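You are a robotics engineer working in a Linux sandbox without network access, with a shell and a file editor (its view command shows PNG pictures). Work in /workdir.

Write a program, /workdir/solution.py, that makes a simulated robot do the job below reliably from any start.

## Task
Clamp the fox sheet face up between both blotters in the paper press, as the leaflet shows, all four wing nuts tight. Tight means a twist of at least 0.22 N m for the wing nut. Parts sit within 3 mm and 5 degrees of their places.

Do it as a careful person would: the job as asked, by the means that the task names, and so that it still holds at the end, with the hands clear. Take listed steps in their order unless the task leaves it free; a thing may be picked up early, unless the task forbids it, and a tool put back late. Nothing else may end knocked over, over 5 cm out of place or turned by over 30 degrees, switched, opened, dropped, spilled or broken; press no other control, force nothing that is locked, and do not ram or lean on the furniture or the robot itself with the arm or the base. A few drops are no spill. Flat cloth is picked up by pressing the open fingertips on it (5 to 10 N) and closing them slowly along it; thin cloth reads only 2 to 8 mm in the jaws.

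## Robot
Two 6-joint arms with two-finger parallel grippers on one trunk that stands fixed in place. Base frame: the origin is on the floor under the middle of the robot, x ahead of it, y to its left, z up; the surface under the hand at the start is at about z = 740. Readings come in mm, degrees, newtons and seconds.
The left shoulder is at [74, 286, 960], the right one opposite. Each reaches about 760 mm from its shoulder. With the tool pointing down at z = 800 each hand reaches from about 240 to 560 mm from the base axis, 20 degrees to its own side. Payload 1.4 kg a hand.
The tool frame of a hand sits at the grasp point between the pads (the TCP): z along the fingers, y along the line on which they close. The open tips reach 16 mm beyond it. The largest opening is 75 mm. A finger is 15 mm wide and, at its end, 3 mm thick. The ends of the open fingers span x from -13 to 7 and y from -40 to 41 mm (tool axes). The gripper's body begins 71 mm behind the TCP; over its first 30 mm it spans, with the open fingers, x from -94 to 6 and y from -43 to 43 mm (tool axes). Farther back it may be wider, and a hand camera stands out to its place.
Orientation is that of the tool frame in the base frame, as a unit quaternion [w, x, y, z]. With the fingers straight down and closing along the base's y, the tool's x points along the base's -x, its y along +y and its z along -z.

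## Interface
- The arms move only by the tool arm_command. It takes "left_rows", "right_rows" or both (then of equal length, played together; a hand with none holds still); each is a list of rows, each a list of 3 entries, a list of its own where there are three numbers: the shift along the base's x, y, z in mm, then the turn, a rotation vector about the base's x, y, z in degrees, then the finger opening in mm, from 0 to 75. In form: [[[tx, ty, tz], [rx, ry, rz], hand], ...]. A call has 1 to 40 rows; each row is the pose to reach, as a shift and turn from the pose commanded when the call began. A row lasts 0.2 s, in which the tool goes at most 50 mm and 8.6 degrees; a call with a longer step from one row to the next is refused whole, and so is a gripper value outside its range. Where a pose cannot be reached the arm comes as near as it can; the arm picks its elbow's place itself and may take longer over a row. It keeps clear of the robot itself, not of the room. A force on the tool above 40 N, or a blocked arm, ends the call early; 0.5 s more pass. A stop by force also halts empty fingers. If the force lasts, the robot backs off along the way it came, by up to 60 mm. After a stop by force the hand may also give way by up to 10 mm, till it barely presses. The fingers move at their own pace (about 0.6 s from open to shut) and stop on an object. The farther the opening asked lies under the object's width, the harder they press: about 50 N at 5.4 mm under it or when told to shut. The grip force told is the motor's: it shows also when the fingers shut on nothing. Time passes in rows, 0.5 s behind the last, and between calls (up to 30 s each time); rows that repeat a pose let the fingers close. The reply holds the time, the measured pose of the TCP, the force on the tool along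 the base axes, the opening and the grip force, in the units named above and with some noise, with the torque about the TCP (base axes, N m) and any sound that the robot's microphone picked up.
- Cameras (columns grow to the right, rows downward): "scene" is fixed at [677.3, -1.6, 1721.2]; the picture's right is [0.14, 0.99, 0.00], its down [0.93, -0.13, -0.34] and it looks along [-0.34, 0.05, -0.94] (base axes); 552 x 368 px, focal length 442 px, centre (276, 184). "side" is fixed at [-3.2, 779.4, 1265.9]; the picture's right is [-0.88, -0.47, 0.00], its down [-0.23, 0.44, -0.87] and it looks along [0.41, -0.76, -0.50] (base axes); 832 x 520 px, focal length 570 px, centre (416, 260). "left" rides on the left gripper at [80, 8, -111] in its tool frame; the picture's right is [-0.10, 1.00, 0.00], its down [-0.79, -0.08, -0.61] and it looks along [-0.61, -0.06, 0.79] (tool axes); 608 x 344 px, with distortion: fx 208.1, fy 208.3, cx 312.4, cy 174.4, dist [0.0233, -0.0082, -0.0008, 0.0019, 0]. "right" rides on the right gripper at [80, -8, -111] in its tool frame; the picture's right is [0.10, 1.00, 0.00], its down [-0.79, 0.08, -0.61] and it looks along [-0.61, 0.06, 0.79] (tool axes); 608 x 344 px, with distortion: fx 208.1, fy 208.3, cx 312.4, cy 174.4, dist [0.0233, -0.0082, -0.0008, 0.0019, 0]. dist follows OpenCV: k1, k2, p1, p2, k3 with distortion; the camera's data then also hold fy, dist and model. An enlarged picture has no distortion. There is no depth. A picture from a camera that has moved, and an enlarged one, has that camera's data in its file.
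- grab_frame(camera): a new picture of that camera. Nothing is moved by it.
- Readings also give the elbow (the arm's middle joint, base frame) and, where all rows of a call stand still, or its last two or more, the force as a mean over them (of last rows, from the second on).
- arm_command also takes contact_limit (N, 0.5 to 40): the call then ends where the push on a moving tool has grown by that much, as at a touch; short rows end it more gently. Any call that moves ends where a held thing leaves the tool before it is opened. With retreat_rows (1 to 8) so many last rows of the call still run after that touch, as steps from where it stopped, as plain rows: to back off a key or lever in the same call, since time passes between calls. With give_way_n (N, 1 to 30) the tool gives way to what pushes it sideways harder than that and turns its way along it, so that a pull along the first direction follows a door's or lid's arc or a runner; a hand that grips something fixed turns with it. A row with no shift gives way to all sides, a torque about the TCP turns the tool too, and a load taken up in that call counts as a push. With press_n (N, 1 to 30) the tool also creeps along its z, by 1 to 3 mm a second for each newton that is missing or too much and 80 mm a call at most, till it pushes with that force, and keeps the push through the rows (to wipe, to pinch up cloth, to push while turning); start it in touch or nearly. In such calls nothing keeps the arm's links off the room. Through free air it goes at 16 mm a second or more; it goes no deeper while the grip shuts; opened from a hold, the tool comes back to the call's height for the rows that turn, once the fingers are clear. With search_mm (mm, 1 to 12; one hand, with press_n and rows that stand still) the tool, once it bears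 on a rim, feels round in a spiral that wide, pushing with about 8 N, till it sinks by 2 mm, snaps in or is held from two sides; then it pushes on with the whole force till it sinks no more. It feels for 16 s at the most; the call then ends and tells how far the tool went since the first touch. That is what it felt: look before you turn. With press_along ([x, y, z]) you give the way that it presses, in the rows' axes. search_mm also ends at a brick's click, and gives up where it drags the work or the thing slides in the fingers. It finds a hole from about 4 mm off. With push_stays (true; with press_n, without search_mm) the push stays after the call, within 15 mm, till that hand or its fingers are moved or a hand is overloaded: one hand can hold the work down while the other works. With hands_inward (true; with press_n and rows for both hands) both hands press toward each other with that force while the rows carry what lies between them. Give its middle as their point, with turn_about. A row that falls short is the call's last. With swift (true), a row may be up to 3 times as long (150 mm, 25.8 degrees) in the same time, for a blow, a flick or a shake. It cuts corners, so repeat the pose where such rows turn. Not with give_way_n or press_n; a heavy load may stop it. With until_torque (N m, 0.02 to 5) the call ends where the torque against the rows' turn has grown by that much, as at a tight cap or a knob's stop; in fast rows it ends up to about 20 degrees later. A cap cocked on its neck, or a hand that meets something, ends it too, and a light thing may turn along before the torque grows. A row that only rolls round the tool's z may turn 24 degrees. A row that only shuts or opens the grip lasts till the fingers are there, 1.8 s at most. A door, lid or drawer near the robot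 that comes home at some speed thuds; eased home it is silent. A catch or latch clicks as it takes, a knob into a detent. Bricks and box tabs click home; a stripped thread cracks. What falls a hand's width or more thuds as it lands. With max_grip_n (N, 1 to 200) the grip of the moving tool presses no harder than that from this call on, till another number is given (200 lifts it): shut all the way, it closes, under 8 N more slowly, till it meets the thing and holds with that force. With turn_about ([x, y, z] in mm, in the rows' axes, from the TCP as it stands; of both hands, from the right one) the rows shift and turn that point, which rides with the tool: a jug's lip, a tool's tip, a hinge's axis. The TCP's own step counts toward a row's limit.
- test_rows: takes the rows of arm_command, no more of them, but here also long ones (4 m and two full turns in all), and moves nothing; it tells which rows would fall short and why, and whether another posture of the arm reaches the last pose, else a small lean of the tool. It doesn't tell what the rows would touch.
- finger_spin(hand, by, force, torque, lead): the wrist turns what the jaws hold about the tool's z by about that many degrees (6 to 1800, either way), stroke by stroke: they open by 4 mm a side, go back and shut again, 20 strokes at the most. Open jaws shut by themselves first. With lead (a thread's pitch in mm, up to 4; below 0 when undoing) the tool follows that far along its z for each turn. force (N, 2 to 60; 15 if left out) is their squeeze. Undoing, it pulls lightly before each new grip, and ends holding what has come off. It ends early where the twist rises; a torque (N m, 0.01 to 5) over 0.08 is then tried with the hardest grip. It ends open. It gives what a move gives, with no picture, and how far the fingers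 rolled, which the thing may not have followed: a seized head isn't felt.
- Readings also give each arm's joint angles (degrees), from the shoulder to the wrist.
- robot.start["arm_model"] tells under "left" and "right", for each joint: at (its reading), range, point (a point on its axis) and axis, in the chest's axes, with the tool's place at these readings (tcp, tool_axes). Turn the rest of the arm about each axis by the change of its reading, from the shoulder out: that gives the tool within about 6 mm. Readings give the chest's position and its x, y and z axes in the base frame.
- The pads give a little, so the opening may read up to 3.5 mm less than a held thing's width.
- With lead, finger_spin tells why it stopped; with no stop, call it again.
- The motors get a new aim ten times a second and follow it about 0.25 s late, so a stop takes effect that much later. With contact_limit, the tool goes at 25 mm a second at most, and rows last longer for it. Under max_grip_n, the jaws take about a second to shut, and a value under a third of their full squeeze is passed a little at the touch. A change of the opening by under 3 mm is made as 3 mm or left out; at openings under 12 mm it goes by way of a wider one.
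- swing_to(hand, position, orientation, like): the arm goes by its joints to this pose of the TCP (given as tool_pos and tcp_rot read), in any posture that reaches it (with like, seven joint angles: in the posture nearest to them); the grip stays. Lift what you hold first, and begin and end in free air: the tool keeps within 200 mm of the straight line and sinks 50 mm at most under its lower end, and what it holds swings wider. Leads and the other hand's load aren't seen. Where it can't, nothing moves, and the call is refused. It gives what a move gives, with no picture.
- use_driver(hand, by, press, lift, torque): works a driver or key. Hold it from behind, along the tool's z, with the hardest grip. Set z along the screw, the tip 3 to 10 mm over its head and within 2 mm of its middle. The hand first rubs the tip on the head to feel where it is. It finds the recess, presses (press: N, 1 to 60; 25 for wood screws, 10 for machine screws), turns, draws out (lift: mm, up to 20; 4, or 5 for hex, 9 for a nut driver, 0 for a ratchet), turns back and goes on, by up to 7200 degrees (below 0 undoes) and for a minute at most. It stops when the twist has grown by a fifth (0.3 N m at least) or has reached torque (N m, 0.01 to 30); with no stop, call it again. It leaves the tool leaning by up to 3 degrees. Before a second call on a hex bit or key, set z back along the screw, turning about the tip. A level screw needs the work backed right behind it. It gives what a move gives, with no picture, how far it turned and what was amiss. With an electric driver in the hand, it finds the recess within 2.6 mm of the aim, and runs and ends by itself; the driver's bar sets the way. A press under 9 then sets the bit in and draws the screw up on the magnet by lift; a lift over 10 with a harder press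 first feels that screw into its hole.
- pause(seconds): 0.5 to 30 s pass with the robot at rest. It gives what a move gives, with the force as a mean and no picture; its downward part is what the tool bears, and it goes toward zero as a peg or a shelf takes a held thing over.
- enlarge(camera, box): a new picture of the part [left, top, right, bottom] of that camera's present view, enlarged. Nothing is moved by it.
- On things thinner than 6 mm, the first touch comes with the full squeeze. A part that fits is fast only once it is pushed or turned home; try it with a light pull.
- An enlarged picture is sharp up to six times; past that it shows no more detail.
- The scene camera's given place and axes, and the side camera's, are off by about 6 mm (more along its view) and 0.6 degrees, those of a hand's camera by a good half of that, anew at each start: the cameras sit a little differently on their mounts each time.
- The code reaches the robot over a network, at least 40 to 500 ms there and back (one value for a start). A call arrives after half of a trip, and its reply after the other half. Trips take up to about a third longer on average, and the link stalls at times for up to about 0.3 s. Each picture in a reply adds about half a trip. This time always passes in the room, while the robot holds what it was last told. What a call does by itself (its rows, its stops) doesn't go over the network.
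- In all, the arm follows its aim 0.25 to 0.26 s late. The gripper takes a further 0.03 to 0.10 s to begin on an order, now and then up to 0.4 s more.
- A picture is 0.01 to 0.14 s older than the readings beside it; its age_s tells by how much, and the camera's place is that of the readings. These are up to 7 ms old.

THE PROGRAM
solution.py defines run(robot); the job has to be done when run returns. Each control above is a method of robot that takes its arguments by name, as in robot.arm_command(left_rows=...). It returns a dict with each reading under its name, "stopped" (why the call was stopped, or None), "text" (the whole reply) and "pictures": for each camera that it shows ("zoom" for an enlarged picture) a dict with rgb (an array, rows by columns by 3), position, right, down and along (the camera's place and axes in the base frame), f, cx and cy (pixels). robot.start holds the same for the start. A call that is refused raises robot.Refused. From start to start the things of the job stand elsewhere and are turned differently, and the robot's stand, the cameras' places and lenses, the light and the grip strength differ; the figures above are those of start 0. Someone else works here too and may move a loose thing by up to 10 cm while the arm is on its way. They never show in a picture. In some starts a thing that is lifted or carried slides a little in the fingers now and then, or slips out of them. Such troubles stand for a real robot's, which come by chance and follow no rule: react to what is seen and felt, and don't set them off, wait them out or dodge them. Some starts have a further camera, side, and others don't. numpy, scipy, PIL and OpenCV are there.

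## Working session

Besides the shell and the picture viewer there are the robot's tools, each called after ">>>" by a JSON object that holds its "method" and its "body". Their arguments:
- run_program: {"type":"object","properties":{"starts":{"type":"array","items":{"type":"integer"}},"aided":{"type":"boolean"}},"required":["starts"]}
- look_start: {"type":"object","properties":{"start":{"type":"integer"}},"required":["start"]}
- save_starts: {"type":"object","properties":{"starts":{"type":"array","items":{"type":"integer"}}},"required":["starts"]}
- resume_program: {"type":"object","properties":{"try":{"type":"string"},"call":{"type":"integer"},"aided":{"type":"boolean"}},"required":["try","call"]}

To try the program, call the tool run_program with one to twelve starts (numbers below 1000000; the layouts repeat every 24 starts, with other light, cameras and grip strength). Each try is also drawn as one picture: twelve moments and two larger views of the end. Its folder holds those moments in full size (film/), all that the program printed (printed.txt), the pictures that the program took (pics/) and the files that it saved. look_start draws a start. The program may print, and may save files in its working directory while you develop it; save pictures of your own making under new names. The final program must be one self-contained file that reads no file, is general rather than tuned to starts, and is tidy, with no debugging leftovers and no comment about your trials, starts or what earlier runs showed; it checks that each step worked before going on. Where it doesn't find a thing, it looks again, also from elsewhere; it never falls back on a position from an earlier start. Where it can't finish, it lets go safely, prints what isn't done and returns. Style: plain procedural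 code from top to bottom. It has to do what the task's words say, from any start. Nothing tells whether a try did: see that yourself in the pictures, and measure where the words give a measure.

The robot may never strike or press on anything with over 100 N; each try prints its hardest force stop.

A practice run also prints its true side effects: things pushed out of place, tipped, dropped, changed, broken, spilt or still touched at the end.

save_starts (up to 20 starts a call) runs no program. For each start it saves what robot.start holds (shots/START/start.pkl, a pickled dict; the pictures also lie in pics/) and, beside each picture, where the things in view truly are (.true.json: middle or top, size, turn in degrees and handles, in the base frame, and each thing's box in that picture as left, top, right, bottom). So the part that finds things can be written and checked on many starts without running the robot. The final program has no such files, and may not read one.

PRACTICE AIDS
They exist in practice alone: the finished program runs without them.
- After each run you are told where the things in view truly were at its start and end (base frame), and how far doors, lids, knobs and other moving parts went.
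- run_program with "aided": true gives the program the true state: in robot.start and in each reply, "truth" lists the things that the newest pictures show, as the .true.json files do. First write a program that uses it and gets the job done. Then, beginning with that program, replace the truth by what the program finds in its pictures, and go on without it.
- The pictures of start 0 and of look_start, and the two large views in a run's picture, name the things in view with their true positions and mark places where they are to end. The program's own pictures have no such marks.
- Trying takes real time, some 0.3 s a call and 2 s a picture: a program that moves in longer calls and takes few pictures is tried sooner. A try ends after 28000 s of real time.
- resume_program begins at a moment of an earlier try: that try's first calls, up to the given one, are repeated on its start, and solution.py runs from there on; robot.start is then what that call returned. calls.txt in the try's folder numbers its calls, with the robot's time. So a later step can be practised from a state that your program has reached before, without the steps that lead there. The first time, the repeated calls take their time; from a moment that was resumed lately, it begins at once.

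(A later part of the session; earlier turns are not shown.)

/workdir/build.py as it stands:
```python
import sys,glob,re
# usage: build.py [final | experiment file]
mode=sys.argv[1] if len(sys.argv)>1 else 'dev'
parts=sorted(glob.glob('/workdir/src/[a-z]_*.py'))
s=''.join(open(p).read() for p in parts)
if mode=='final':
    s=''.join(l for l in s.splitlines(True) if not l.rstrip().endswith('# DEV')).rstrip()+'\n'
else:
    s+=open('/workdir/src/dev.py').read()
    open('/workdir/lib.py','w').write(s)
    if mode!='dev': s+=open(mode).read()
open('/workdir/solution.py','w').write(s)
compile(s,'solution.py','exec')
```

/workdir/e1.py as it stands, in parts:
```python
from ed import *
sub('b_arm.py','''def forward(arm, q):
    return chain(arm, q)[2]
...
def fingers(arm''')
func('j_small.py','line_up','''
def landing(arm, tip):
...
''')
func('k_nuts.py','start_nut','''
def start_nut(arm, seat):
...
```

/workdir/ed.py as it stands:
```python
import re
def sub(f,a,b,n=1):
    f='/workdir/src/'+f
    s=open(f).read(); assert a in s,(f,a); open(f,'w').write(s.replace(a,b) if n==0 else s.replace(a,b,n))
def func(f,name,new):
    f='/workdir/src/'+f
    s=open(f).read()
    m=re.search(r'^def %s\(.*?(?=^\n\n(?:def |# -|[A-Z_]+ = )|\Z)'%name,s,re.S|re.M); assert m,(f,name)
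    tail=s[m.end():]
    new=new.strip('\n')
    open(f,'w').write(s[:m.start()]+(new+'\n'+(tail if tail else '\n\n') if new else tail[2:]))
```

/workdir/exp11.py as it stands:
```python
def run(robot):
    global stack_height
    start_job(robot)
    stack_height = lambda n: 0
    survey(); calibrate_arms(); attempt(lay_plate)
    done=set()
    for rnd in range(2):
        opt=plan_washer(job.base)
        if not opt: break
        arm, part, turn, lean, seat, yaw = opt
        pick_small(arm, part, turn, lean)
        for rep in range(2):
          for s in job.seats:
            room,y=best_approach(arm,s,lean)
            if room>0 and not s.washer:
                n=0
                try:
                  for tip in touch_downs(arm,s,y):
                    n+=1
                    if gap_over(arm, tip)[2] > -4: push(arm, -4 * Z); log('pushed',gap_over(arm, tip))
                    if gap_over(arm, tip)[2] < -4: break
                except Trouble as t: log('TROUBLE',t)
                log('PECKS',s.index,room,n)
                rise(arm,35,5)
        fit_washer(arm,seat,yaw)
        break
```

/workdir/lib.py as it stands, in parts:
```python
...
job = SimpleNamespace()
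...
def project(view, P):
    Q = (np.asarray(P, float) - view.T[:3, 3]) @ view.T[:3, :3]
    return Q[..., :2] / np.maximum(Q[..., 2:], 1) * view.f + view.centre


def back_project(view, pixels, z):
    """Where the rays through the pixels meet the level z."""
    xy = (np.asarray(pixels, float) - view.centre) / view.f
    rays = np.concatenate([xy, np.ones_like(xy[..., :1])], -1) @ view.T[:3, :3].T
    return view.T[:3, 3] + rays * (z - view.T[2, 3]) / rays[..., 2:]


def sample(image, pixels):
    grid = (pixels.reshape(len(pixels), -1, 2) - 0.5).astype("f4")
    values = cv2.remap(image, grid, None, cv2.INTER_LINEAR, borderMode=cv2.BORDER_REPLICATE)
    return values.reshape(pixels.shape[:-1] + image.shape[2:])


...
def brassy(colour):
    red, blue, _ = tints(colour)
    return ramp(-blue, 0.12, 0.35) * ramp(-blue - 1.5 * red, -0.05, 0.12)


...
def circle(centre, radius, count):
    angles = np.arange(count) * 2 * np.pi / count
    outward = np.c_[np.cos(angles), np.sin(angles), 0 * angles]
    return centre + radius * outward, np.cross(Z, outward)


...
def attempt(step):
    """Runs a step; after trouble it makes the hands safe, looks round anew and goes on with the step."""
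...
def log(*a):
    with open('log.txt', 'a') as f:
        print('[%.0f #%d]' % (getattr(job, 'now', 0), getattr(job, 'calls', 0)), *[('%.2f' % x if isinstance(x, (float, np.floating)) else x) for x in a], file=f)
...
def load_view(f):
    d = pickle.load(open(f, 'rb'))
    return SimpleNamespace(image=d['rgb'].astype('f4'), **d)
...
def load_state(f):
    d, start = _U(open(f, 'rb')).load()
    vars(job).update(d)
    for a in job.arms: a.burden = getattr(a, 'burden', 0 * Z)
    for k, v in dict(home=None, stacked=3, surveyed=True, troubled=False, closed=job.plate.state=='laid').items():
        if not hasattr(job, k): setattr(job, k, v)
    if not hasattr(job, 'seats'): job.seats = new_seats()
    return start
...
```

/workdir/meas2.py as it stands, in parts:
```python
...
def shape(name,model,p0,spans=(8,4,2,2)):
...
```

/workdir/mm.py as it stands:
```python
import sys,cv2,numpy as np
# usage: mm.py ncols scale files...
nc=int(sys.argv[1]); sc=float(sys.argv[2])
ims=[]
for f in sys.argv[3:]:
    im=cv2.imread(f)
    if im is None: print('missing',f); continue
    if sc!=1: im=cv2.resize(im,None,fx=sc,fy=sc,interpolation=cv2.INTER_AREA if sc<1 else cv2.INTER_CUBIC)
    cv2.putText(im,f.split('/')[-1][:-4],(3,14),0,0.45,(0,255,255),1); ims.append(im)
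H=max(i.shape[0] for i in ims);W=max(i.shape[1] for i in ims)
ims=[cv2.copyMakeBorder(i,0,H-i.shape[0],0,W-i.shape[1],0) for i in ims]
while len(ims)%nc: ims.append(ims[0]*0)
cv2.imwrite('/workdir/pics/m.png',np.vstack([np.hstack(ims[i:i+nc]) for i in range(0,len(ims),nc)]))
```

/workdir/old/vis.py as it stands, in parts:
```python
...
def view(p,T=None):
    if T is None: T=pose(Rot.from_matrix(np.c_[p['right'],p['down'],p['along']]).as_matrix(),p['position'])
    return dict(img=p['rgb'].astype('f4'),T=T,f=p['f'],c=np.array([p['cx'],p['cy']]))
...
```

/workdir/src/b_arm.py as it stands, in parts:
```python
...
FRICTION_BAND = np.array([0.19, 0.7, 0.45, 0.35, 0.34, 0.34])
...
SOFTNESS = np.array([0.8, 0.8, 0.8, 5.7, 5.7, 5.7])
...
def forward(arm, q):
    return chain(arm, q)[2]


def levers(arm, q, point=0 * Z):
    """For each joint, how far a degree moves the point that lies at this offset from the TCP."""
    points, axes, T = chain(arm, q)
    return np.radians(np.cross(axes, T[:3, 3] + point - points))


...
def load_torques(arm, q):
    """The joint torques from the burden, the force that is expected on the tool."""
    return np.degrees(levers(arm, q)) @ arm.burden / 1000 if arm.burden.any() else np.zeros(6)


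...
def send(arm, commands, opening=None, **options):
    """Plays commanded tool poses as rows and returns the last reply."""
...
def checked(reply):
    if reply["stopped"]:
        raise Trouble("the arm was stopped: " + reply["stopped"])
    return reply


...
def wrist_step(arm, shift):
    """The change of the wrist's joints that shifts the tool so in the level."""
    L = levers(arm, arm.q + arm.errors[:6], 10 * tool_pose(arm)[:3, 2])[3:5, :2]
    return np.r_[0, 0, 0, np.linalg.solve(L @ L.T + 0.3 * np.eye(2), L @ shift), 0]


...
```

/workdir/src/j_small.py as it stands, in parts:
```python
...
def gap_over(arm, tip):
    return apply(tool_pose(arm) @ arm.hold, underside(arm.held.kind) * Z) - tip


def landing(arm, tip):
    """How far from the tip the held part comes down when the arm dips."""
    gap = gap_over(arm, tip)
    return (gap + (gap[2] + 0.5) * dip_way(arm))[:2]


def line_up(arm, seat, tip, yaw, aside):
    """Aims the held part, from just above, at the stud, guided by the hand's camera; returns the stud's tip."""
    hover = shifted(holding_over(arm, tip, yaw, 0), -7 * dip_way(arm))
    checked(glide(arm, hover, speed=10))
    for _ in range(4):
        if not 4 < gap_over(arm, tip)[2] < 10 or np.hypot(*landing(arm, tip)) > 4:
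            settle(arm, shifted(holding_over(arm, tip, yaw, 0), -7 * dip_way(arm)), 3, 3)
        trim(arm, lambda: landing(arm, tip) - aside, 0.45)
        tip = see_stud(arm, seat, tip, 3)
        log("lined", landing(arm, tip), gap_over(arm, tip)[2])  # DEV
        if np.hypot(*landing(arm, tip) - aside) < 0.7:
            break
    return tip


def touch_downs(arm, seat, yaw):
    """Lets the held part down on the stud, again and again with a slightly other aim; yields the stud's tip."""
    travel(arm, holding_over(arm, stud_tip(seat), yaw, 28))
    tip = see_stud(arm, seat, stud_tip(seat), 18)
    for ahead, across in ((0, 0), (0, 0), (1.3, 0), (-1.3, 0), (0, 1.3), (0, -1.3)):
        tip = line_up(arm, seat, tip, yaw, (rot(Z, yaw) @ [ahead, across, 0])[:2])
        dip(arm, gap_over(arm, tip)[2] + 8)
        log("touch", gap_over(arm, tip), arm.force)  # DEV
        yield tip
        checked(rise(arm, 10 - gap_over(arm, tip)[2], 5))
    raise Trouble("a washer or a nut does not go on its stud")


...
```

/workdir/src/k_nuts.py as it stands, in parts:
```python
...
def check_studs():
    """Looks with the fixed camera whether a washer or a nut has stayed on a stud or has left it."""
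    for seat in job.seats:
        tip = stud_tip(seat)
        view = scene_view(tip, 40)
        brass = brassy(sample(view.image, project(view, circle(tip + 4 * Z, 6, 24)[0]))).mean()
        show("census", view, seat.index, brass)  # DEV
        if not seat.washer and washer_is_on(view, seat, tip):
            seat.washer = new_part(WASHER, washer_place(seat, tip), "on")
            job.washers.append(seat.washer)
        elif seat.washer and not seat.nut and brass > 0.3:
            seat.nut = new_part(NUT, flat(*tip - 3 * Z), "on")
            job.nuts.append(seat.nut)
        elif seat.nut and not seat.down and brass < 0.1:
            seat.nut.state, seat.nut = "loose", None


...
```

```bash
cd /workdir && cat > e2.py <<'E'
from ed import *
func('b_arm.py','trim','''
def trim(arm, miss):
    """Takes up with the wrist alone the level miss that the function tells; the other joints rest in their friction."""
    leads, each = np.outer([0, 0.3, -0.3], np.ones(6)), np.arange(6)
    for _ in range(8):
        log("trim", miss())  # DEV
        step = -wrist_step(arm, miss())
        way = (np.sign(step) * (np.abs(step) > [1, 1, 1, 0.11, 0.14, 1])).astype(int)
        if not way.any():
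            return
        goal = arm.q + step * np.abs(way)
        checked(send(arm, [forward(arm, goal + leads[way, each] - SOFTNESS * load_torques(arm, goal))] * 2))
        leads[way, each] += 0.7 * (goal - arm.q) * np.abs(way)
''')
func('b_arm.py','dip','''
def dip(arm, depth):
    """Lowers the tool by the shoulder alone, which keeps it on a known arc however the joints stick."""
    turn = FRICTION_BAND[1] - depth / levers(arm, arm.q + arm.errors[:6])[1, 2]
    rest = arm.q - SOFTNESS * load_torques(arm, arm.q)
    return checked(send(arm, [forward(arm, rest + np.eye(6)[1] * a) for a in np.linspace(0, turn, int(depth / 2.5) + 3)]))
''')
sub('j_small.py','trim(arm, lambda: landing(arm, tip) - aside, 0.45)','trim(arm, lambda: landing(arm, tip) - aside)')
sub('j_small.py','dip(arm, gap_over(arm, tip)[2] + 8)','dip(arm, gap_over(arm, tip)[2] + 10)')
sub('j_small.py','if not 4 < gap_over(arm, tip)[2] < 10 or','if not 3 < gap_over(arm, tip)[2] < 11 or')
E
python3 e2.py; python3 build.py exp11.py; for d in runs/043_start*; do grep -a PECKS $d/log.txt | awk '{printf "%s ", $NF}'; echo; done
```

```text
1 1 2 1 
2 3 2 1 
1 6 1 6 
1 1 1 2 
```

>>> {"method": "run_program", "body": {"starts": [5,21,18], "aided": true}}

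```text
start 5: the program crashed; ended at 107 s after 83 calls; force stops 0; side effects: none; picture: runs/044_start5/film.png
truly, at the start (base frame, mm): press base middle [560.0, 167.0, 776.0], turned -91.0 degrees; blotter middle [583.0, -58.0, 815.0], turned 90.0 degrees; fox sheet middle [583.0, -11.0, 805.0], turned -90.0 degrees; blotter middle [583.0, -108.0, 815.0], turned 90.0 degrees; press plate middle [584.0, 480.0, 767.0], turned -96.0 degrees; spacer washer middle [385.0, 338.0, 752.0], turned 45.0 degrees; spacer washer middle [393.0, 550.0, 752.0], turned -98.0 degrees; spacer washer middle [392.0, 230.0, 752.0], turned 52.0 degrees; spacer washer middle [422.0, 598.0, 750.0], turned 114.0 degrees; wing nut middle [426.0, 40.0, 758.0], turned 160.0 degrees; wing nut middle [426.0, -22.0, 758.0], turned 175.0 degrees; wing nut middle [426.0, -84.0, 758.0], turned -170.0 degrees; wing nut middle [426.0, -146.0, 758.0], turned -155.0 degrees; folded shirt middle [503.0, -544.0, 771.0], turned -89.0 degrees; folded shirt middle [513.0, -540.0, 750.0], turned -91.0 degrees; press drawing board middle [538.0, 200.0, 744.0], turned -90.0 degrees
truly, at the end (base frame, mm): press base middle [560.0, 167.0, 776.0], turned -91.0 degrees; blotter middle [583.0, -58.0, 815.0], turned 90.0 degrees; fox sheet middle [583.0, -11.0, 805.0], turned -90.0 degrees; blotter middle [583.0, -108.0, 815.0], turned 90.0 degrees; press plate middle [561.0, 168.0, 789.0], turned -91.0 degrees; spacer washer middle [385.0, 338.0, 752.0], turned 45.0 degrees; spacer washer middle [417.0, 499.0, 752.0], turned -98.0 degrees; spacer washer middle [392.0, 230.0, 752.0], turned 52.0 degrees; spacer washer middle [422.0, 598.0, 750.0], turned 114.0 degrees;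 wing nut middle [426.0, 40.0, 758.0], turned 160.0 degrees; wing nut middle [426.0, -22.0, 758.0], turned 175.0 degrees; wing nut middle [426.0, -84.0, 758.0], turned -170.0 degrees; wing nut middle [426.0, -146.0, 758.0], turned -155.0 degrees; press drawing board middle [538.0, 200.0, 744.0], turned -90.0 degrees
Traceback (most recent call last):
  File "solution.py", line 2753, in run
    pick_small(arm, part, turn, lean)
    ~~~~~~~~~~^^^^^^^^^^^^^^^^^^^^^^^
  File "solution.py", line 1827, in pick_small
    look_at(arm, part, spread, 6)
    ~~~~~~~^^^^^^^^^^^^^^^^^^^^^^
  File "solution.py", line 1304, in look_at
    raise Trouble("a part is not where it was seen")
<run_path>.Trouble: a part is not where it was seen

start 21: the program ran to its end; ended at 284 s after 219 calls; force stops 0; side effects: none; picture: runs/044_start21/film.png
truly, at the start (base frame, mm): press base middle [558.0, 50.0, 776.0], turned -90.0 degrees; blotter middle [583.0, -208.0, 815.0], turned 90.0 degrees; fox sheet middle [583.0, -161.0, 805.0], turned -90.0 degrees; blotter middle [583.0, -258.0, 815.0], turned 90.0 degrees; press plate middle [540.0, 258.0, 767.0], turned 92.0 degrees; spacer washer middle [469.0, 449.0, 750.0], turned -118.0 degrees; spacer washer middle [396.0, 437.0, 752.0], turned 159.0 degrees; spacer washer middle [397.0, 74.0, 752.0], turned 99.0 degrees; spacer washer middle [530.0, 449.0, 750.0], turned -57.0 degrees; wing nut middle [426.0, -110.0, 758.0], turned 160.0 degrees; wing nut middle [425.0, -189.0, 756.0], turned 91.0 degrees; wing nut middle [426.0, -234.0, 758.0], turned -170.0 degrees; wing nut middle [426.0, -296.0, 758.0], turned -155.0 degrees; press drawing board middle [538.0, 50.0, 744.0], turned -90.0 degrees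; sheet holder middle [583.0, -210.0, 762.0], turned -90.0 degrees
truly, at the end (base frame, mm): press base middle [558.0, 50.0, 776.0], turned -90.0 degrees; blotter middle [583.0, -208.0, 815.0], turned 90.0 degrees; fox sheet middle [583.0, -161.0, 805.0], turned -90.0 degrees; blotter middle [583.0, -258.0, 815.0], turned 90.0 degrees; press plate middle [559.0, 50.0, 789.0], turned 90.0 degrees; spacer washer middle [469.0, 450.0, 749.0], turned -118.0 degrees; spacer washer middle [460.0, 125.0, 786.0], turned 87.0 degrees; spacer washer middle [397.0, 74.0, 752.0], turned 99.0 degrees; spacer washer middle [530.0, 449.0, 750.0], turned -59.0 degrees; wing nut middle [426.0, -110.0, 758.0], turned 160.0 degrees; wing nut middle [425.0, -191.0, 756.0], turned 91.0 degrees; wing nut middle [426.0, -234.0, 758.0], turned -170.0 degrees; wing nut middle [426.0, -296.0, 758.0], turned -155.0 degrees; press drawing board middle [538.0, 50.0, 744.0], turned -90.0 degrees; leaflet middle [817.0, 122.0, 873.0], turned -88.0 degrees; sheet holder middle [583.0, -210.0, 762.0], turned -90.0 degrees

start 18: the program crashed; ended at 123 s after 90 calls; force stops 0; side effects: none; picture: runs/044_start18/film.png
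truly, at the start (base frame, mm): press base middle [508.0, 150.0, 776.0], turned -90.0 degrees; blotter middle [533.0, -108.0, 815.0], turned 90.0 degrees; fox sheet middle [533.0, -61.0, 805.0], turned -90.0 degrees; blotter middle [533.0, -158.0, 815.0], turned 90.0 degrees; press plate middle [523.0, 405.0, 767.0], turned -90.0 degrees; spacer washer middle [342.0, 367.0, 752.0], turned -121.0 degrees; spacer washer middle [503.0, 537.0, 752.0], turned 112.0 degrees; spacer washer middle [324.0, 220.0, 750.0], turned -84.0 degrees; spacer washer middle [393.0, 529.0, 752.0], turned -25.0 degrees; wing nut middle [378.0, 5.0, 756.0], turned 72.0 degrees; wing nut middle [376.0, -72.0, 758.0], turned 175.0 degrees; wing nut middle [376.0, -134.0, 758.0], turned -170.0 degrees; wing nut middle [376.0, -196.0, 758.0], turned -155.0 degrees; folded shirt middle [453.0, -595.0, 771.0], turned -89.0 degrees; folded shirt middle [463.0, -590.0, 750.0], turned -91.0 degrees; sheet holder middle [533.0, -110.0, 762.0], turned -90.0 degrees
truly, at the end (base frame, mm): press base middle [508.0, 150.0, 776.0], turned -90.0 degrees; blotter middle [533.0, -108.0, 815.0], turned 90.0 degrees; fox sheet middle [533.0, -61.0, 805.0], turned -90.0 degrees; blotter middle [533.0, -158.0, 815.0], turned 90.0 degrees; press plate middle [508.0, 149.0, 789.0], turned -90.0 degrees; spacer washer middle [342.0, 367.0, 752.0], turned -121.0 degrees; spacer washer middle [441.0, 504.0, 752.0], turned 108.0 degrees; spacer washer middle [324.0, 220.0, 750.0], turned -84.0 degrees; spacer washer middle [393.0, 529.0, 752.0], turned -25.0 degrees; wing nut middle [377.0, 3.0, 756.0], turned 72.0 degrees; wing nut middle [376.0, -72.0, 758.0], turned 175.0 degrees; wing nut middle [376.0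, -134.0, 758.0], turned -170.0 degrees; wing nut middle [376.0, -196.0, 758.0], turned -155.0 degrees; press drawing board middle [488.0, 150.0, 744.0], turned -90.0 degrees; folded shirt middle [453.0, -595.0, 771.0], turned -89.0 degrees
Traceback (most recent call last):
  File "solution.py", line 2753, in run
    pick_small(arm, part, turn, lean)
    ~~~~~~~~~~^^^^^^^^^^^^^^^^^^^^^^^
  File "solution.py", line 1823, in pick_small
    look_at(arm, part, spread)
    ~~~~~~~^^^^^^^^^^^^^^^^^^^
  File "solution.py", line 1304, in look_at
    raise Trouble("a part is not where it was seen")
<run_path>.Trouble: a part is not where it was seen
```

```bash
cd /workdir && cat > pk.sh <<'E'
for d in runs/$1*; do echo == $d; grep -a "lined\|\] touch\|pushed\|PECKS\|TROUBLE\|trim" $d/log.txt | sed -e 's/^\[[0-9]* #[0-9]*\] //' -e 's/  */ /g' -e 's/\.\([0-9]\)[0-9]/.\1/g' -e 's/trim //' -e 's/\[ /[/g' -e 's/ \]/]/g' | awk '{printf "%s ", $0} /^PECKS/{print ""} END{print ""}' | cut -c1-${2:-600}; done
E
sh pk.sh 044_start21 900; sed -i 's/    for rnd in range(2):/    def body():\n      for rnd in range(2):/' exp11.py; python3 - <<'E'
s=open('/workdir/exp11.py').read()
s=s.replace("    def body():\n      for rnd in range(2):","    attempt(body)\ndef body():\n    for rnd in range(2):")
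open('/workdir/exp11.py','w').write(s)
E
```

```text
== runs/044_start21
TROUBLE lay_plate Trouble('the arm was stopped: stopped in row 13 (left hand): the held thing left the tool; the commanded pose is now the measured one') [-2.4 -0.0] [0.3 0.1] lined [0.8 2.0] 7.4 [0.8 2.0] [0.2 -0.3] lined [0.7 -0.3] 6.7 [0.7 -0.3] [-0.9 1.0] [0.6 -0.3] [-1.1 1.6] [0.2 0.0] lined [0.4 -0.1] 3.4 touch [0.9 -0.5 0.9] [-0.1 0.2 2.7] pushed [1.0 -0.6 0.7] [-0.7 0.7] [1.3 -0.5] [-0.6 1.0] [-0.6 0.9] [1.3 -0.5] [-1.5 1.7] [-0.6 0.5] [0.8 -0.1] lined [-0.9 1.1] 0.0 [-0.2 -0.1] lined [0.9 -0.6] 7.7 [0.9 -0.6] [0.0 0.1] lined [-0.0 0.1] 8.0 touch [-0.5 0.8 -7.9] [-1.1 0.7 -0.1] PECKS 2 0.8 2 
[0.1 0.5] [-0.2 -0.0] lined [1.1 0.2] 7.3 [1.1 0.2] [-0.0 -0.2] lined [0.4 -0.3] 7.1 touch [0.0 -0.1 -7.5] [-0.9 -1. -1.1] PECKS 1 15.0 1 
[-0.6 -0.4] [-1.2 0.4] [0.4 -1.2] [-0.3 0.9] [1.4 -1.4] [-0.1 -0.0] lined [0.2 0.4] 8.0 touch [-1.5 1.1 -10.8] [-1.8 2.1 -0.3] PECKS 2 0.8 1 
[-1.0 0.6] [0.6 0.3] [0.3 -0.4] [-0.9 0.2] [0.1 -0.2] lined [1.0 -0.5] 5.9 [1.0 -0.5] [0.4 -0.4] [0.3 -0.3] lined [0.3 -0.2] 5.8 touch [0.0 -0.4 -8.0] [-0.2 0.8 0.9] PECKS 1 15.0 1 
[0.0 0.3] lined [0.4 0.3] 6.6 touch [-0.0 0.1 -9.8] [0. 0.3 -0.7] 
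```

```bash
cd /workdir && sed -n '/plate room/,/TRUE/p' runs/044_start21/log.txt | cut -c1-150 | head -50; echo; grep -a "census\|TROUBLE" runs/041_start5/log.txt | tail -22 | cut -c1-120
```

```text
[78 #65] plate room 9.25
[78 #65] PLAN left [ 0.57  0.   -0.82]
[90 #68] 036_plate [ 2.81  4.11  0.62  0.36 -0.09  0.64] 1.00
[95 #71] gap 21.80 22.00
[98 #72]    >> arm_command stopped in row 13 (left hand): the held thing left the tool; the commanded pose is now the measured one
[98 #72] TROUBLE lay_plate Trouble('the arm was stopped: stopped in row 13 (left hand): the held thing left the tool; the commanded pose is now the me
[98 #72] snapshot trouble72
[114 #83] 037_base [546.  56. 762.] 1.00
[114 #85] 038_plate [528. 266. 762.] 0.87
[114 #87] 039_rack [ 574.66 -206.49  748.89] 0.55 0.90
[114 #89] 040_small [454. 454.] 1.69 [453.77 455.23 749.47] 38.58 0.97
[114 #90] 041_small [516. 454.] 1.46 [515.16 454.79 749.5 ] 42.95 1.00
[114 #91] 042_small [456. 160.] 1.03 [458.85 162.61 751.96] 0.65 0.18
[114 #92] 043_small [478. 162.] 0.95 [490.33 163.5  752.  ] 0.13 0.18
[114 #93] 044_small [ 648. -240.] 0.90 [ 635.11 -241.01  751.98] 0.39 0.27
[114 #94] 045_small [498. 162.] 0.87 [497.05 161.66 752.01] 0.39 0.17
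[114 #95] 046_small [518. 162.] 0.83 [504.49 161.74 752.  ] 0.58 0.18
[114 #96] 047_small [556. 162.] 0.79 [565.2  163.66 751.98] 0.38 0.18
[114 #97] 048_small [382. 440.] 0.78 [380.28 443.16 749.6 ] 1.72 0.99
[114 #98] 049_small [410. 352.] 0.32 [422.82 340.6  762.87] 0.21 0.12
[114 #99] 050_small [646. 176.] 0.31 [641.08 180.9  762.86] 0.16 0.26
[114 #100] 051_small [430. 330.] 0.29 [435.56 335.38 762.86] 0.25 0.13
[114 #101] 052_small [640. 360.] 0.27 [653.45 349.49 762.86] 0.38 0.13
[114 #102] 053_small [556. 250.] 0.27 [554.11 249.44 762.85] 0.06 0.23
[114 #103] 054_small [436. 188.] 0.26 [435.24 192.19 762.86] 0.41 0.15
[114 #104] 055_small [620. 338.] 0.24 [614.84 337.22 762.86] 0.14 0.13
[114 #105] 056_small [516. 248.] 0.23 [524.11 248.17 762.86] 0.04 0.23
[114 #106] 057_small [536. 250.] 0.23 [545.32 249.03 762.85] 0.05 0.28
[114 #108] 058_small [ 416. -186.] 0.66 [ 405.09 -186.54  755.77] 92.34 0.94
[114 #109] 059_small [ 416. -106.] 0.60 [ 415.71 -104.84  747.9 ] 1.63 0.94
[114 #110] 060_small [ 416. -294.] 0.57 [ 417.57 -291.01  748.06] 0.13 0.95
[114 #111] 061_small [ 416. -232.] 0.56 [ 416.9  -229.07  747.93] 1.02 0.98
[114 #111] plate room 9.25
[114 #111] PLAN left [ 0.57  0.   -0.82]
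[132 #113] 062_plate [ 1.73  2.89 -0.22  0.35  0.01  0.42] 1.00
[138 #117] gap 21.80 22.00
[142 #119] 063_inhand [-0.44 -0.73  1.    0.35 -0.16  0.17] 0.97
[145 #121] 064_plate [ 1.54 -2.43 -0.03 -0.    0.   -0.64] 0.86
[149 #125] 065_plate [ 0.14  0.44  0.01 -0.    0.    0.15] 0.85
[149 #125] hover [ 0.17  0.13 -1.03  0.14  0.01  0.05] [ 0.06  0.23 -0.33  0.17  0.08 -0.02]
[152 #126] lower -2.51 [-0.1  0.  -3. ]
[156 #127] lower -13.71 [-1.2  0.6 -3.7]
[156 #127] lower -13.71 [-1.2  0.6 -3.7]
[161 #129] seat 0.88 [-0.7 -0.1  3.7]
[164 #130] seat 0.35 [-5.8  1.3  5.1]
[173 #135] TRUE [558.0, 50.0] -90.00 [('plate', [1.0, 0.0, 13.0], 0.0, 0)]

[1329 #988] 346_census 3 0.00
[1383 #1041] TROUBLE put_nuts Trouble('a stud is not where it was seen')
[1404 #1059] 381_census 0 0.63
[1404 #1060] 382_census 2 0.79
[1404 #1061] 383_census 1 0.21
[1404 #1062] 384_census 3 0.00
[1457 #1109] TROUBLE put_nuts Trouble('a stud is not where it was seen')
[1478 #1127] 413_census 0 0.64
[1478 #1128] 414_census 2 0.82
[1478 #1129] 415_census 1 0.21
[1478 #1130] 416_census 3 0.00
[1530 #1178] TROUBLE put_nuts Trouble('a stud is not where it was seen')
[1551 #1196] 446_census 0 0.64
[1551 #1197] 447_census 2 0.81
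[1551 #1198] 448_census 1 0.22
[1551 #1199] 449_census 3 0.00
[1606 #1249] TROUBLE put_nuts Trouble('a stud is not where it was seen')
[1627 #1267] 478_census 0 0.65
[1627 #1268] 479_census 2 0.89
[1627 #1269] 480_census 1 0.21
[1627 #1270] 481_census 3 0.00
[1679 #1318] TROUBLE put_nuts Trouble('a stud is not where it was seen')
```

```bash
cd /workdir && python3 mm.py 4 0.45 runs/041_start5/dbg/47[89]_census.jpg runs/041_start5/dbg/48[01]_census.jpg $(ls runs/041_start18/dbg/*census.jpg | tail -4); grep -a "census" runs/041_start18/log.txt | tail -4; grep -a "TROUBLE" runs/041_start18/log.txt | cut -c1-120; grep -a "census" runs/041_start*/log.txt | awk '{printf "%.1f\n", $NF}' | sort | uniq -c
```

```text
[1472 #1094] 383_census 0 0.58
[1472 #1095] 384_census 2 0.98
[1472 #1096] 385_census 1 0.15
[1472 #1097] 386_census 3 0.00
[321 #236] TROUBLE put_washers Trouble('a washer does not go on its stud')
[973 #628] TROUBLE put_nuts Trouble('a nut does not take the thread')
[1080 #722] TROUBLE put_nuts Trouble('a stud is not where it was seen')
[1163 #800] TROUBLE put_nuts Trouble('a stud is not where it was seen')
[1210 #845] TROUBLE put_nuts Trouble('no hand can move a loose part to a better place')
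[1280 #910] TROUBLE put_nuts Trouble('a stud is not where it was seen')
[1366 #996] TROUBLE put_nuts Trouble('a stud is not where it was seen')
[1449 #1074] TROUBLE put_nuts Trouble('a stud is not where it was seen')
[1536 #1159] TROUBLE put_nuts Trouble('a stud is not where it was seen')
    144 0.0
      7 0.1
      7 0.2
     10 0.4
     22 0.5
     20 0.6
     10 0.7
     11 0.8
      2 0.9
     11 1.0
```

View /workdir/pics/m.png

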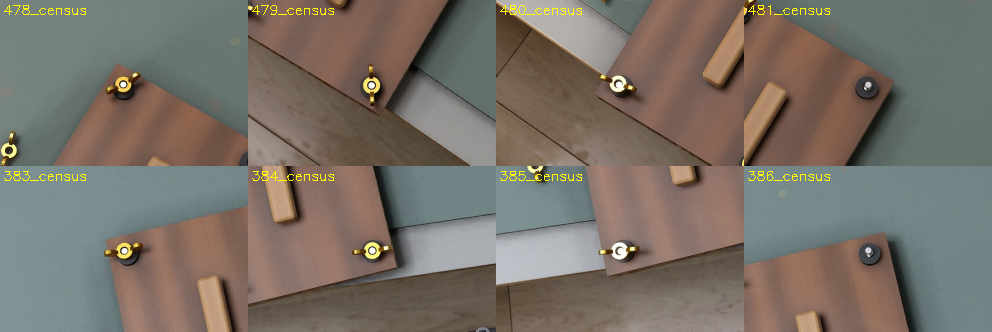

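```bash
cd /workdir && cat > t18.py <<'E'
from off import *
import collections
C=collections.Counter()
for f in sorted(glob.glob('runs/041_*/dbg/*census.pkl')):
    v=load_view(f)
    h,w=v.image.shape[:2]
    tip=back_project(v,[w/2,h/2],805)
    brass=lambda P:brassy(sample(v.image,project(v,P)))
    ring=brass(circle(tip+4*Z,6,24)[0]).mean()
    wings=np.mean([brass(circle(tip+10*Z,r,48)[0]) for r in (11,13,15,17)],0).reshape(2,-1).mean(0).max()
    C[(round(float(ring),1),round(float(wings),1))]+=1
print(sorted(C.items()))
E
python3 t18.py; for s in 3 23; do grep -a "TROUBLE" runs/041_start$s/log.txt | cut -c1-130; done
```

```text
[((0.0, 0.0), 144), ((0.0, 0.5), 1), ((0.1, 0.4), 1), ((0.1, 0.5), 5), ((0.4, 0.5), 17), ((0.4, 0.6), 3), ((0.4, 0.7), 5), ((0.4, 0.8), 1), ((0.5, 0.5), 11), ((0.5, 0.8), 5), ((0.5, 0.9), 2), ((0.6, 0.5), 2), ((0.6, 0.6), 1), ((0.6, 0.8), 7), ((0.6, 0.9), 8), ((0.7, 0.5), 2), ((0.7, 0.8), 1), ((0.7, 0.9), 6), ((0.7, 1.0), 1), ((0.8, 0.9), 6), ((0.8, 1.0), 3), ((0.9, 1.0), 2), ((1.0, 0.6), 2), ((1.0, 0.7), 1), ((1.0, 0.8), 3), ((1.0, 0.9), 1), ((1.0, 1.0), 3)]
[565 #353] TROUBLE put_washers Trouble('a part is not where it was seen')
[1143 #602] TROUBLE put_nuts Trouble('the fingers did not close on the part as they should')
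[1250 #667] TROUBLE put_nuts Trouble('a nut does not take the thread')
[1440 #734] TROUBLE put_nuts Trouble('a part is not where it was seen')
[1512 #780] TROUBLE put_nuts Trouble('a part is not where it was seen')
[1540 #799] TROUBLE put_nuts Trouble('a part is not where it was seen')
[1613 #846] TROUBLE put_nuts Trouble('a part is not where it was seen')
[1640 #865] TROUBLE put_nuts Trouble('a part is not where it was seen')
[1671 #888] TROUBLE put_nuts Trouble('a part is not where it was seen')
[96 #64] TROUBLE stack_sheets Trouble('the sheet is not in the hand as it was')
[480 #316] TROUBLE lay_plate Trouble('the plate does not go on the studs')
[739 #487] TROUBLE put_washers Trouble('a washer does not go on its stud')
[1564 #858] TROUBLE put_nuts Trouble('the arm was stopped: stopped in row 10 (right hand): the held thing left the tool; the comma
[1589 #878] TROUBLE put_nuts Trouble('a part is not where it was seen')
[1612 #896] TROUBLE put_nuts Trouble('a part is not where it was seen')
[1636 #914] TROUBLE put_nuts Trouble('a part is not where it was seen')
[1659 #932] TROUBLE put_nuts Trouble('a part is not where it was seen')
[1682 #950] TROUBLE put_nuts Trouble('a part is not where it was seen')
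[1705 #968] TROUBLE put_nuts Trouble('a part is not where it was seen')
[1728 #986] TROUBLE put_nuts Trouble('a part is not where it was seen')
```

```bash
cd /workdir && python3 - <<'E'
from ed import *
sub('k_nuts.py','''        brass = brassy(sample(view.image, project(view, circle(tip + 4 * Z, 6, 24)[0]))).mean()
''','''        rings = np.array([circle(tip + 10 * Z, radius, 48)[0] for radius in (11, 13, 15, 17)])
        brass = brassy(sample(view.image, project(view, rings))).reshape(8, -1).mean(0).max()
''')
sub('k_nuts.py','brass > 0.3','brass > 0.25')
E
sed -n '/#667\] TROUBLE/,/#780\] TROUBLE/p' runs/041_start3/log.txt | grep -av "census\|seated\|0\.[0-3][0-9]$" | cut -c1-130 | head -50; sed -n '/#858\] TROUBLE/,/#896\] TROUBLE/p' runs/041_start23/log.txt | grep -av "census\|seated\|0\.[0-2][0-9]$" | cut -c1-130
```

```text
[1250 #667] TROUBLE put_nuts Trouble('a nut does not take the thread')
[1250 #667] snapshot trouble667
[1267 #677] 185_plate [434. 272. 762.] 0.75
[1267 #684] 190_small [ 388. -156.] 0.64 [ 390.01 -144.35  755.96] 91.82 0.56
[1277 #686] 191_washer [-4.71  0.26 -4.  ] 0.78
[1277 #686] 192_nut 7.16 96.31 0.56
[1285 #689] hub [ 1.55  0.06 -1.31] 14.80
[1293 #690] stroke 180 179.77 0.03 14.80 None
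[1302 #693] hub [ 1.6  -0.7   0.92] 14.50
[1308 #694] stroke 180 179.80 0.06 14.50 None
[1317 #697] hub [ 1.5  -0.71  1.06] 14.50
[1323 #698] stroke 180 179.89 0.08 14.50 None
[1332 #701] hub [ 1.42 -0.61  0.79] 14.50
[1338 #702] stroke 180 179.52 0.01 14.50 None
[1347 #705] hub [ 0.94 -0.92  0.73] 14.50
[1353 #706] stroke 180 179.60 0.04 14.50 None
[1362 #709] hub [ 0.37 -0.53  0.28] 14.50
[1368 #710] stroke 180 179.47 0.05 14.50 None
[1378 #714] hub [0.55 0.1  0.5 ] 14.50
[1384 #715] stroke 180 179.56 0.07 14.50 None
[1385 #717] 193_washer [-4.17  1.26 -4.  ] 0.73
[1385 #717] 194_nut 2.59 107.02 0.52
[1394 #719] hub [ 0.12 -0.88  0.57] 14.50
[1399 #720] stroke 180 179.74 0.02 14.50 None
[1408 #723] hub [-0.06 -0.75  0.51] 14.50
[1414 #724] stroke 180 179.28 0.02 14.50 None
[1423 #727] hub [ 0.35 -0.68  0.64] 14.50
[1428 #728] stroke 128.14 127.57 0.01 14.00 None
[1429 #730] 195_washer [-4.89  0.55 -4.  ] 0.76
[1429 #730] 196_nut 0.78 -178.50 0.79
[1431 #731] snapshot down3
[1431 #731] MOVE right [ 390.01 -144.35  755.96] 91.82 0 -25 44 [399.56  -9.3  769.7 ]
[1440 #734] TROUBLE put_nuts Trouble('a part is not where it was seen')
[1440 #734] snapshot trouble734
[1456 #744] 198_plate [432. 272. 762.] 0.74
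[1456 #751] 203_small [ 388. -156.] 0.65 [ 389.91 -144.2   755.97] 91.08 0.55
[1456 #752] 204_small [ 408. -154.] 0.16 [ 389.94 -144.19  755.96] 91.49 0.54
[1456 #755] 206_small [ 388. -156.] 0.65 [ 389.44 -143.82  755.93] 90.00 0.55
[1456 #756] 207_small [ 408. -154.] 0.16 [ 390.73 -145.06  756.02] 90.69 0.54
[1491 #767] 210_small [ 386. -160.] 0.70 [ 386.93 -148.43  754.91] 89.11 0.52
[1507 #778] 218_small [ 382. -162.] 0.65 [ 381.48 -152.06  754.92] 95.61 0.58
[1507 #778] MOVE right [ 381.48 -152.06  754.92] 95.61 0 -25 44 [399.08  -9.71 770.13]
[1512 #780] 219_look [ 7.01  5.82  0.69  1.19  1.34 -0.01] 0.40
[1512 #780] TROUBLE put_nuts Trouble('a part is not where it was seen')
[1564 #858] TROUBLE put_nuts Trouble('the arm was stopped: stopped in row 10 (right hand): the held thing left the tool; the comma
[1564 #858] snapshot trouble858
[1579 #869] 235_plate [440. 260. 762.] 0.74
[1579 #876] 240_small [ 428. -218.] 0.65 [ 416.66 -220.97  755.97] 93.57 0.70
[1579 #876] MOVE right [ 416.66 -220.97  755.97] 93.57 0 -19 44 [401.92 -14.19 770.09]
[1589 #878] 241_look [-3.   -5.2  -0.97 -2.02  4.16 -0.28] 0.40
[1589 #878] TROUBLE put_nuts Trouble('a part is not where it was seen')
[1589 #878] snapshot trouble878
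[1602 #887] 242_plate [440. 260. 762.] 0.75
[1602 #894] 247_small [ 428. -218.] 0.65 [ 416.67 -220.97  755.98] 93.35 0.72
[1602 #894] MOVE right [ 416.67 -220.97  755.98] 93.35 0 -19 44 [401.95 -14.17 770.07]
[1612 #896] 248_look [-1.87 -6.68 -0.83  0.4   4.37  0.95] 0.40
[1612 #896] TROUBLE put_nuts Trouble('a part is not where it was seen')
```

```bash
cd /workdir && python3 mm.py 3 0.62 runs/041_start3/dbg/{203,218}_small.jpg runs/041_start3/dbg/{197,219}_look.jpg runs/041_start23/dbg/240_small.jpg runs/041_start23/dbg/241_look.jpg; python3 - <<'E'
from off import *
for f in ('runs/041_start3/state_trouble780.pkl','runs/041_start23/state_trouble878.pkl'):
    load_state(f)
    print([t for t in job.truth if t['name']=='wing nut'])
E
```

```text
[{'name': 'wing nut', 'centre': [525.0, 333.0, 806.0], 'size': [39.0, 16.0, 21.0], 'yaw': 51.0, 'tilt': 1, 'foot_top_z': [795.0, 816.0]}, {'name': 'wing nut', 'centre': [331.0, 181.0, 804.0], 'size': [39.0, 16.0, 21.0], 'yaw': -94.0, 'tilt': 1, 'foot_top_z': [793.0, 814.0]}, {'name': 'wing nut', 'centre': [390.0, -168.0, 755.0], 'size': [39.0, 16.0, 21.0], 'yaw': -4.0, 'tilt': 120, 'foot_top_z': [742.0, 767.0]}, {'name': 'wing nut', 'centre': [329.0, 331.0, 804.0], 'size': [39.0, 16.0, 21.0], 'yaw': -179.0, 'tilt': 1, 'foot_top_z': [793.0, 814.0]}]
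[{'name': 'wing nut', 'centre': [317.0, 196.0, 803.0], 'size': [39.0, 16.0, 21.0], 'yaw': -100.0, 'tilt': 1, 'foot_top_z': [793.0, 814.0]}, {'name': 'wing nut', 'centre': [531.0, 319.0, 807.0], 'size': [39.0, 16.0, 21.0], 'yaw': -79.0, 'tilt': 1, 'foot_top_z': [797.0, 817.0]}, {'name': 'wing nut', 'centre': [511.0, 170.0, 806.0], 'size': [39.0, 16.0, 21.0], 'yaw': -169.0, 'tilt': 1, 'foot_top_z': [796.0, 817.0]}, {'name': 'wing nut', 'centre': [425.0, -225.0, 755.0], 'size': [39.0, 16.0, 21.0], 'yaw': 109.0, 'tilt': 119, 'foot_top_z': [743.0, 767.0]}]
```

View /workdir/pics/m.png

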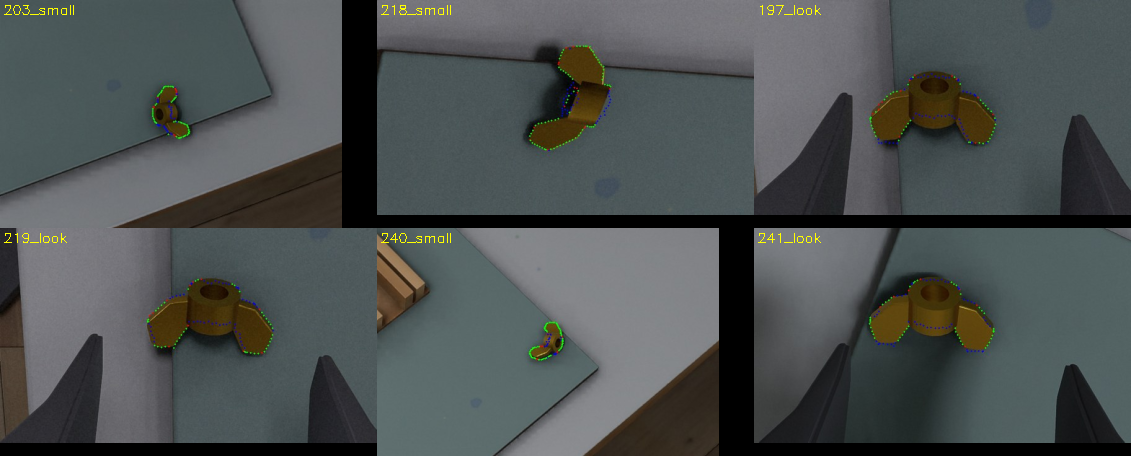

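```bash
cd /workdir && for s in 11 12; do echo == $s; sed -n '/snapshot plate/,$p' runs/041_start$s/log.txt | grep -a "MOVE\|WASHER\|_look\|down \[\|TROUBLE\|gap \|_small.* \(0\.[5-9][0-9]\|1.00\)$" | grep -av "_small.*\[.* -[0-9]\{2,3\}\.[0-9]* .*7[45]" | sed -e 's/^\[[0-9]* //' -e 's/  */ /g' | cut -c1-120 | head -42; done
```

```text
== 11
#186] WASHER left [333.64 137.49 752.03] 0 11 2 -52.77
#188] 061_look [ 2.62 -0.84 1.12 -0.31 -0.9 -0.03] 0.99
#190] 062_look [ 0.73 -0.89 0.88 -0.14 -0.27 0.06] 0.88
#191] down [ 0.14 0.46 0.01 -0.04 0.01 0.07] [-0.7 -0.4 7.9]
#192] gap 19.20 22
#209] TROUBLE put_washers Trouble('a washer does not go on its stud')
#218] 069_look [-1.68 4.96 0.69 0.92 -0.23 -0.03] 0.98
#231] 079_small [268. 94.] 1.44 [266.7 93.06 749.43] 35.88 0.94
#232] 080_small [270. 36.] 1.41 [267.65 35.4 749.47] 39.50 0.90
#234] 082_small [492. 160.] 0.48 [490.99 158.78 752.14] 1.37 0.71
#237] 085_small [380. 302.] 0.40 [377.89 301.86 752.22] 0.68 0.78
#242] WASHER left [490.99 158.78 752.14] 340 11 2 -52.55
#244] 090_look [ 0.08 1.73 -1.8 -0.52 -0.16 -0.05] 0.93
#249] 091_look [-0.09 -1.43 0.68 -0.34 -0.02 -0.11] 0.96
#250] down [-0.65 0.66 0.32 0.04 0.25 -0.06] [-0.6 0.5 5.3]
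#251] gap 20.60 22
#269] TROUBLE put_washers Trouble('a washer does not go on its stud')
#278] 098_look [-1.29 2.9 -0.8 0.58 -0.28 -0.06] 0.94
#291] 108_small [268. 94.] 1.43 [266.54 92.94 749.43] 35.01 0.95
#292] 109_small [270. 36.] 1.38 [267.41 35.52 749.38] 37.86 0.91
#297] 114_small [442. 302.] 0.42 [441.66 302.12 752.28] 1.98 0.76
#298] 115_small [380. 302.] 0.40 [377.89 301.81 752.23] 0.70 0.83
#303] WASHER left [441.66 302.12 752.28] 0 11 2 -52.86
#305] 120_look [-0.19 3.2 -1.67 0.07 1.28 -0. ] 0.94
#310] 121_look [ 1.03 -1.04 1.45 -0.15 0.22 0.11] 0.97
#311] down [ 1.18 1.3 -0.14 -0.01 -0.5 -0.28] [-1.4 0.2 4.6]
#312] gap 20.60 22
#328] TROUBLE put_washers Trouble('a washer does not go on its stud')
#337] 126_look [-1.05 3.35 -0.02 0.73 -0.28 -0.01] 0.94
#350] 136_small [268. 36.] 1.43 [267.31 35.59 749.33] 34.57 1.00
#351] 137_small [268. 94.] 1.42 [266.39 92.82 749.43] 34.48 0.97
#355] 141_small [442. 302.] 0.41 [440.64 302.14 752.26] 1.86 0.72
#356] 142_small [380. 302.] 0.41 [377.94 301.81 752.21] 0.73 0.82
#361] WASHER left [440.64 302.14 752.26] 0 11 2 -52.54
#363] 147_look [ 0.05 3.37 -1.26 0.01 1.22 -0. ] 0.94
#365] 148_look [ 0.7 -1.18 0.4 0.06 0.2 0.01] 0.94
#366] down [ 0.79 0.07 0.79 -0.22 -0.03 -0.25] [-0.8 0.2 4.2]
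#367] gap 20.60 22
#388] WASHER left [377.94 301.81 752.21] 0 11 1 -38.73
#390] 158_look [2.05 2.18 0.23 0.34 0.12 0.03] 1.00
#392] 159_look [ 0.68 -0.02 0.74 0.04 0.07 -0.01] 0.91
#393] down [-0.14 -0.72 -0.04 0.08 -0.17 -0.02] [-1.1 -0.3 4.4]
== 12
#218] WASHER left [532.73 321.76 752.32] 80 11 0 -3.99
#220] 073_look [-0.38 2.52 -0.82 1.82 -0.94 -0.07] 0.95
#223] 074_look [0.55 0.17 0.19 0.58 0.21 0. ] 0.78
#224] down [-0.33 -0.22 -0.21 -0.05 -0.02 -0.05] [-2.2 0.3 3.9]
#225] gap 19.50 22
#241] WASHER left [422.78 322.33 752.15] 80 11 2 -31.61
#243] 080_look [ 1.63 2.67 1.18 0.36 -0.08 -0.06] 0.96
#245] 081_look [ 0.06 -0.18 -0.22 -0.16 0.12 -0.01] 0.83
#246] down [-1.04 -0.87 0.26 -0.34 0.26 -0.25] [-0.8 -0.4 6.3]
#247] gap 20.80 22
#264] WASHER left [310.46 469.73 752.32] 40 11 1 -6.82
#266] 089_look [ 1.18 3.22 1.91 1.39 -0.61 0.12] 0.99
#268] 090_look [ 0.84 0.46 0.66 0.1 -0.06 0.08] 0.91
#269] down [-0.99 -0.48 -0.27 -0.21 0.32 -0.06] [-0.6 -0.3 6.1]
#270] gap 20.50 22
#305] MOVE left [278.87 561.37 744.44] 0.43 60 -19 -19 [391.97 364.48 765.95]
#307] 098_look [ 2.27 2.33 1.09 8.83 -1.71 5.1 ] 0.51
#310] 099_look [-0.84 -0.14 2.78 4.41 -0.78 -0.06] 0.57
#311] down [ 1.47 0.9 6.17 0.17 -0.25 -0.05] [-0.4 -0.8 4. ]
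#311] TROUBLE put_washers Trouble('the fingers did not get down beside the part')
#327] 106_small [284. 556.] 0.86 [278.7 561.53 744.3 ] 0.43 0.97
#330] 108_small [328. 28.] 0.62 [328.55 28.7 747.98] 0.27 0.97
#332] MOVE left [278.7 561.53 744.3 ] 0.43 40 -19 -19 [391.96 364.48 765.95]
#334] 111_look [ 2.82 2.08 1.04 4.6 -4.08 4.11] 0.38
#334] TROUBLE put_washers Trouble('a part is not where it was seen')
#349] 118_small [284. 556.] 0.85 [278.69 561.53 744.3 ] 0.62 0.97
#352] 120_small [328. 28.] 0.62 [328.52 28.74 748.01] 0.16 0.97
#354] MOVE left [278.69 561.53 744.3 ] 0.62 40 -19 -19 [391.95 364.49 765.98]
#356] 123_look [ 1.59 1.47 1.38 -7.81 10.69 -4.9 ] 0.43
#356] TROUBLE put_washers Trouble('a part is not where it was seen')
#371] 130_small [284. 556.] 0.85 [278.7 561.52 744.3 ] 0.37 0.97
#374] 132_small [328. 28.] 0.62 [328.51 28.75 748. ] 0.16 0.97
#376] MOVE left [278.7 561.52 744.3 ] 0.37 40 -19 -19 [391.96 364.46 765.94]
#378] 135_look [ 2.6 1.15 0.63 -10.14 2.64 2.58] 0.30
#378] TROUBLE put_washers Trouble('a part is not where it was seen')
#393] 142_small [284. 556.] 0.85 [278.7 561.52 744.31] 0.51 0.97
#396] 144_small [328. 28.] 0.62 [328.51 28.75 748.02] 0.21 0.98
#398] MOVE left [278.7 561.52 744.31] 0.51 40 -19 -19 [391.96 364.49 765.96]
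#400] 147_look [ 2.24 2.48 0.87 8.75 -4.49 6.46] 0.52
#403] 148_look [ 0.23 -0.25 1.85 0.99 0.67 0.82] 0.55
#404] down [ 0.65 1.56 7.59 0.17 -0.01 -0.18] [0. 0.4 3.9]
#404] TROUBLE put_washers Trouble('the fingers did not get down beside the part')
```

```bash
cd /workdir && sed -n '/#393\] down/,$p' runs/041_start11/log.txt | grep -a "MOVE\|WASHER\|_look\|down \[\|TROUBLE\|gap " | sed -e 's/^\[[0-9]* //' -e 's/  */ /g' | cut -c1-110 | head -24; f=$(sed -n '/MOVE/,$p' runs/041_start11/log.txt | grep -ao "[0-9]*_look" | head -3 | sed 's|.*|runs/041_start11/dbg/&.jpg|'); python3 mm.py 3 0.62 runs/041_start12/dbg/{106_small,098_look,099_look}.jpg $f
```

```text
#393] down [-0.14 -0.72 -0.04 0.08 -0.17 -0.02] [-1.1 -0.3 4.4]
#394] gap 19.20 22
#414] MOVE left [267.31 35.59 749.33] 34.57 180 17 -19 [387.38 304.55 768.18]
#416] 169_look [ 2.18 -3.56 3.38 -2.1 0.36 -4.18] 0.68
#424] 170_look [ 0.61 -1.26 0.21 -1.34 -5.61 -3.38] 0.85
#426] down [-2.46 2.39 26.31 0.04 0.13 5.88] [-0.1 -0.3 -0.7]
#426] TROUBLE put_washers Trouble('the fingers did not get down beside the part')
#447] MOVE left [267.16 35.63 749.4 ] 35.39 180 23 -13 [386.51 304.54 768.54]
#449] 184_look [ 2.33 -1.77 2.64 0.39 -4.09 -0.51] 0.73
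#457] 185_look [-3.11 -3.04 0.01 -0.49 2.83 -2.83] 0.21
#457] TROUBLE put_washers Trouble('a part is not where it was seen')
#478] MOVE left [267.12 35.63 749.4 ] 35.78 180 17 -19 [387.29 304.55 767.92]
#480] 199_look [ 2.31 -1.17 2.59 2.76 0.44 1.44] 0.75
#488] 200_look [-0.13 -1.33 0.9 -3.58 -1.27 -2.22] 0.74
#491] down [-3.12 2.68 27.47 -0.05 0.48 5.74] [ 0.1 -0.3 0.7]
#491] TROUBLE put_washers Trouble('the fingers did not get down beside the part')
#512] MOVE left [267.12 35.63 749.4 ] 35.71 180 17 -19 [387.3 304.55 767.94]
#514] 214_look [ 1.9 -1.8 2.35 -0.91 -0.95 -1.67] 0.75
#522] 215_look [-0.19 -1.05 1.18 1.24 -0.21 -0.07] 0.67
#526] down [-3.22 2.5 27.09 -0.3 0.47 5.91] [ 0.3 -0.1 0. ]
#526] TROUBLE put_washers Trouble('the fingers did not get down beside the part')
#547] MOVE left [267.12 35.64 749.4 ] 35.71 180 23 -13 [386.5 304.53 768.48]
#549] 229_look [ 2.27 -1.73 2.44 2.66 -2.91 0.73] 0.77
#557] 230_look [-3.08 -2.97 0.4 1.72 0.66 -3.28] 0.19
```

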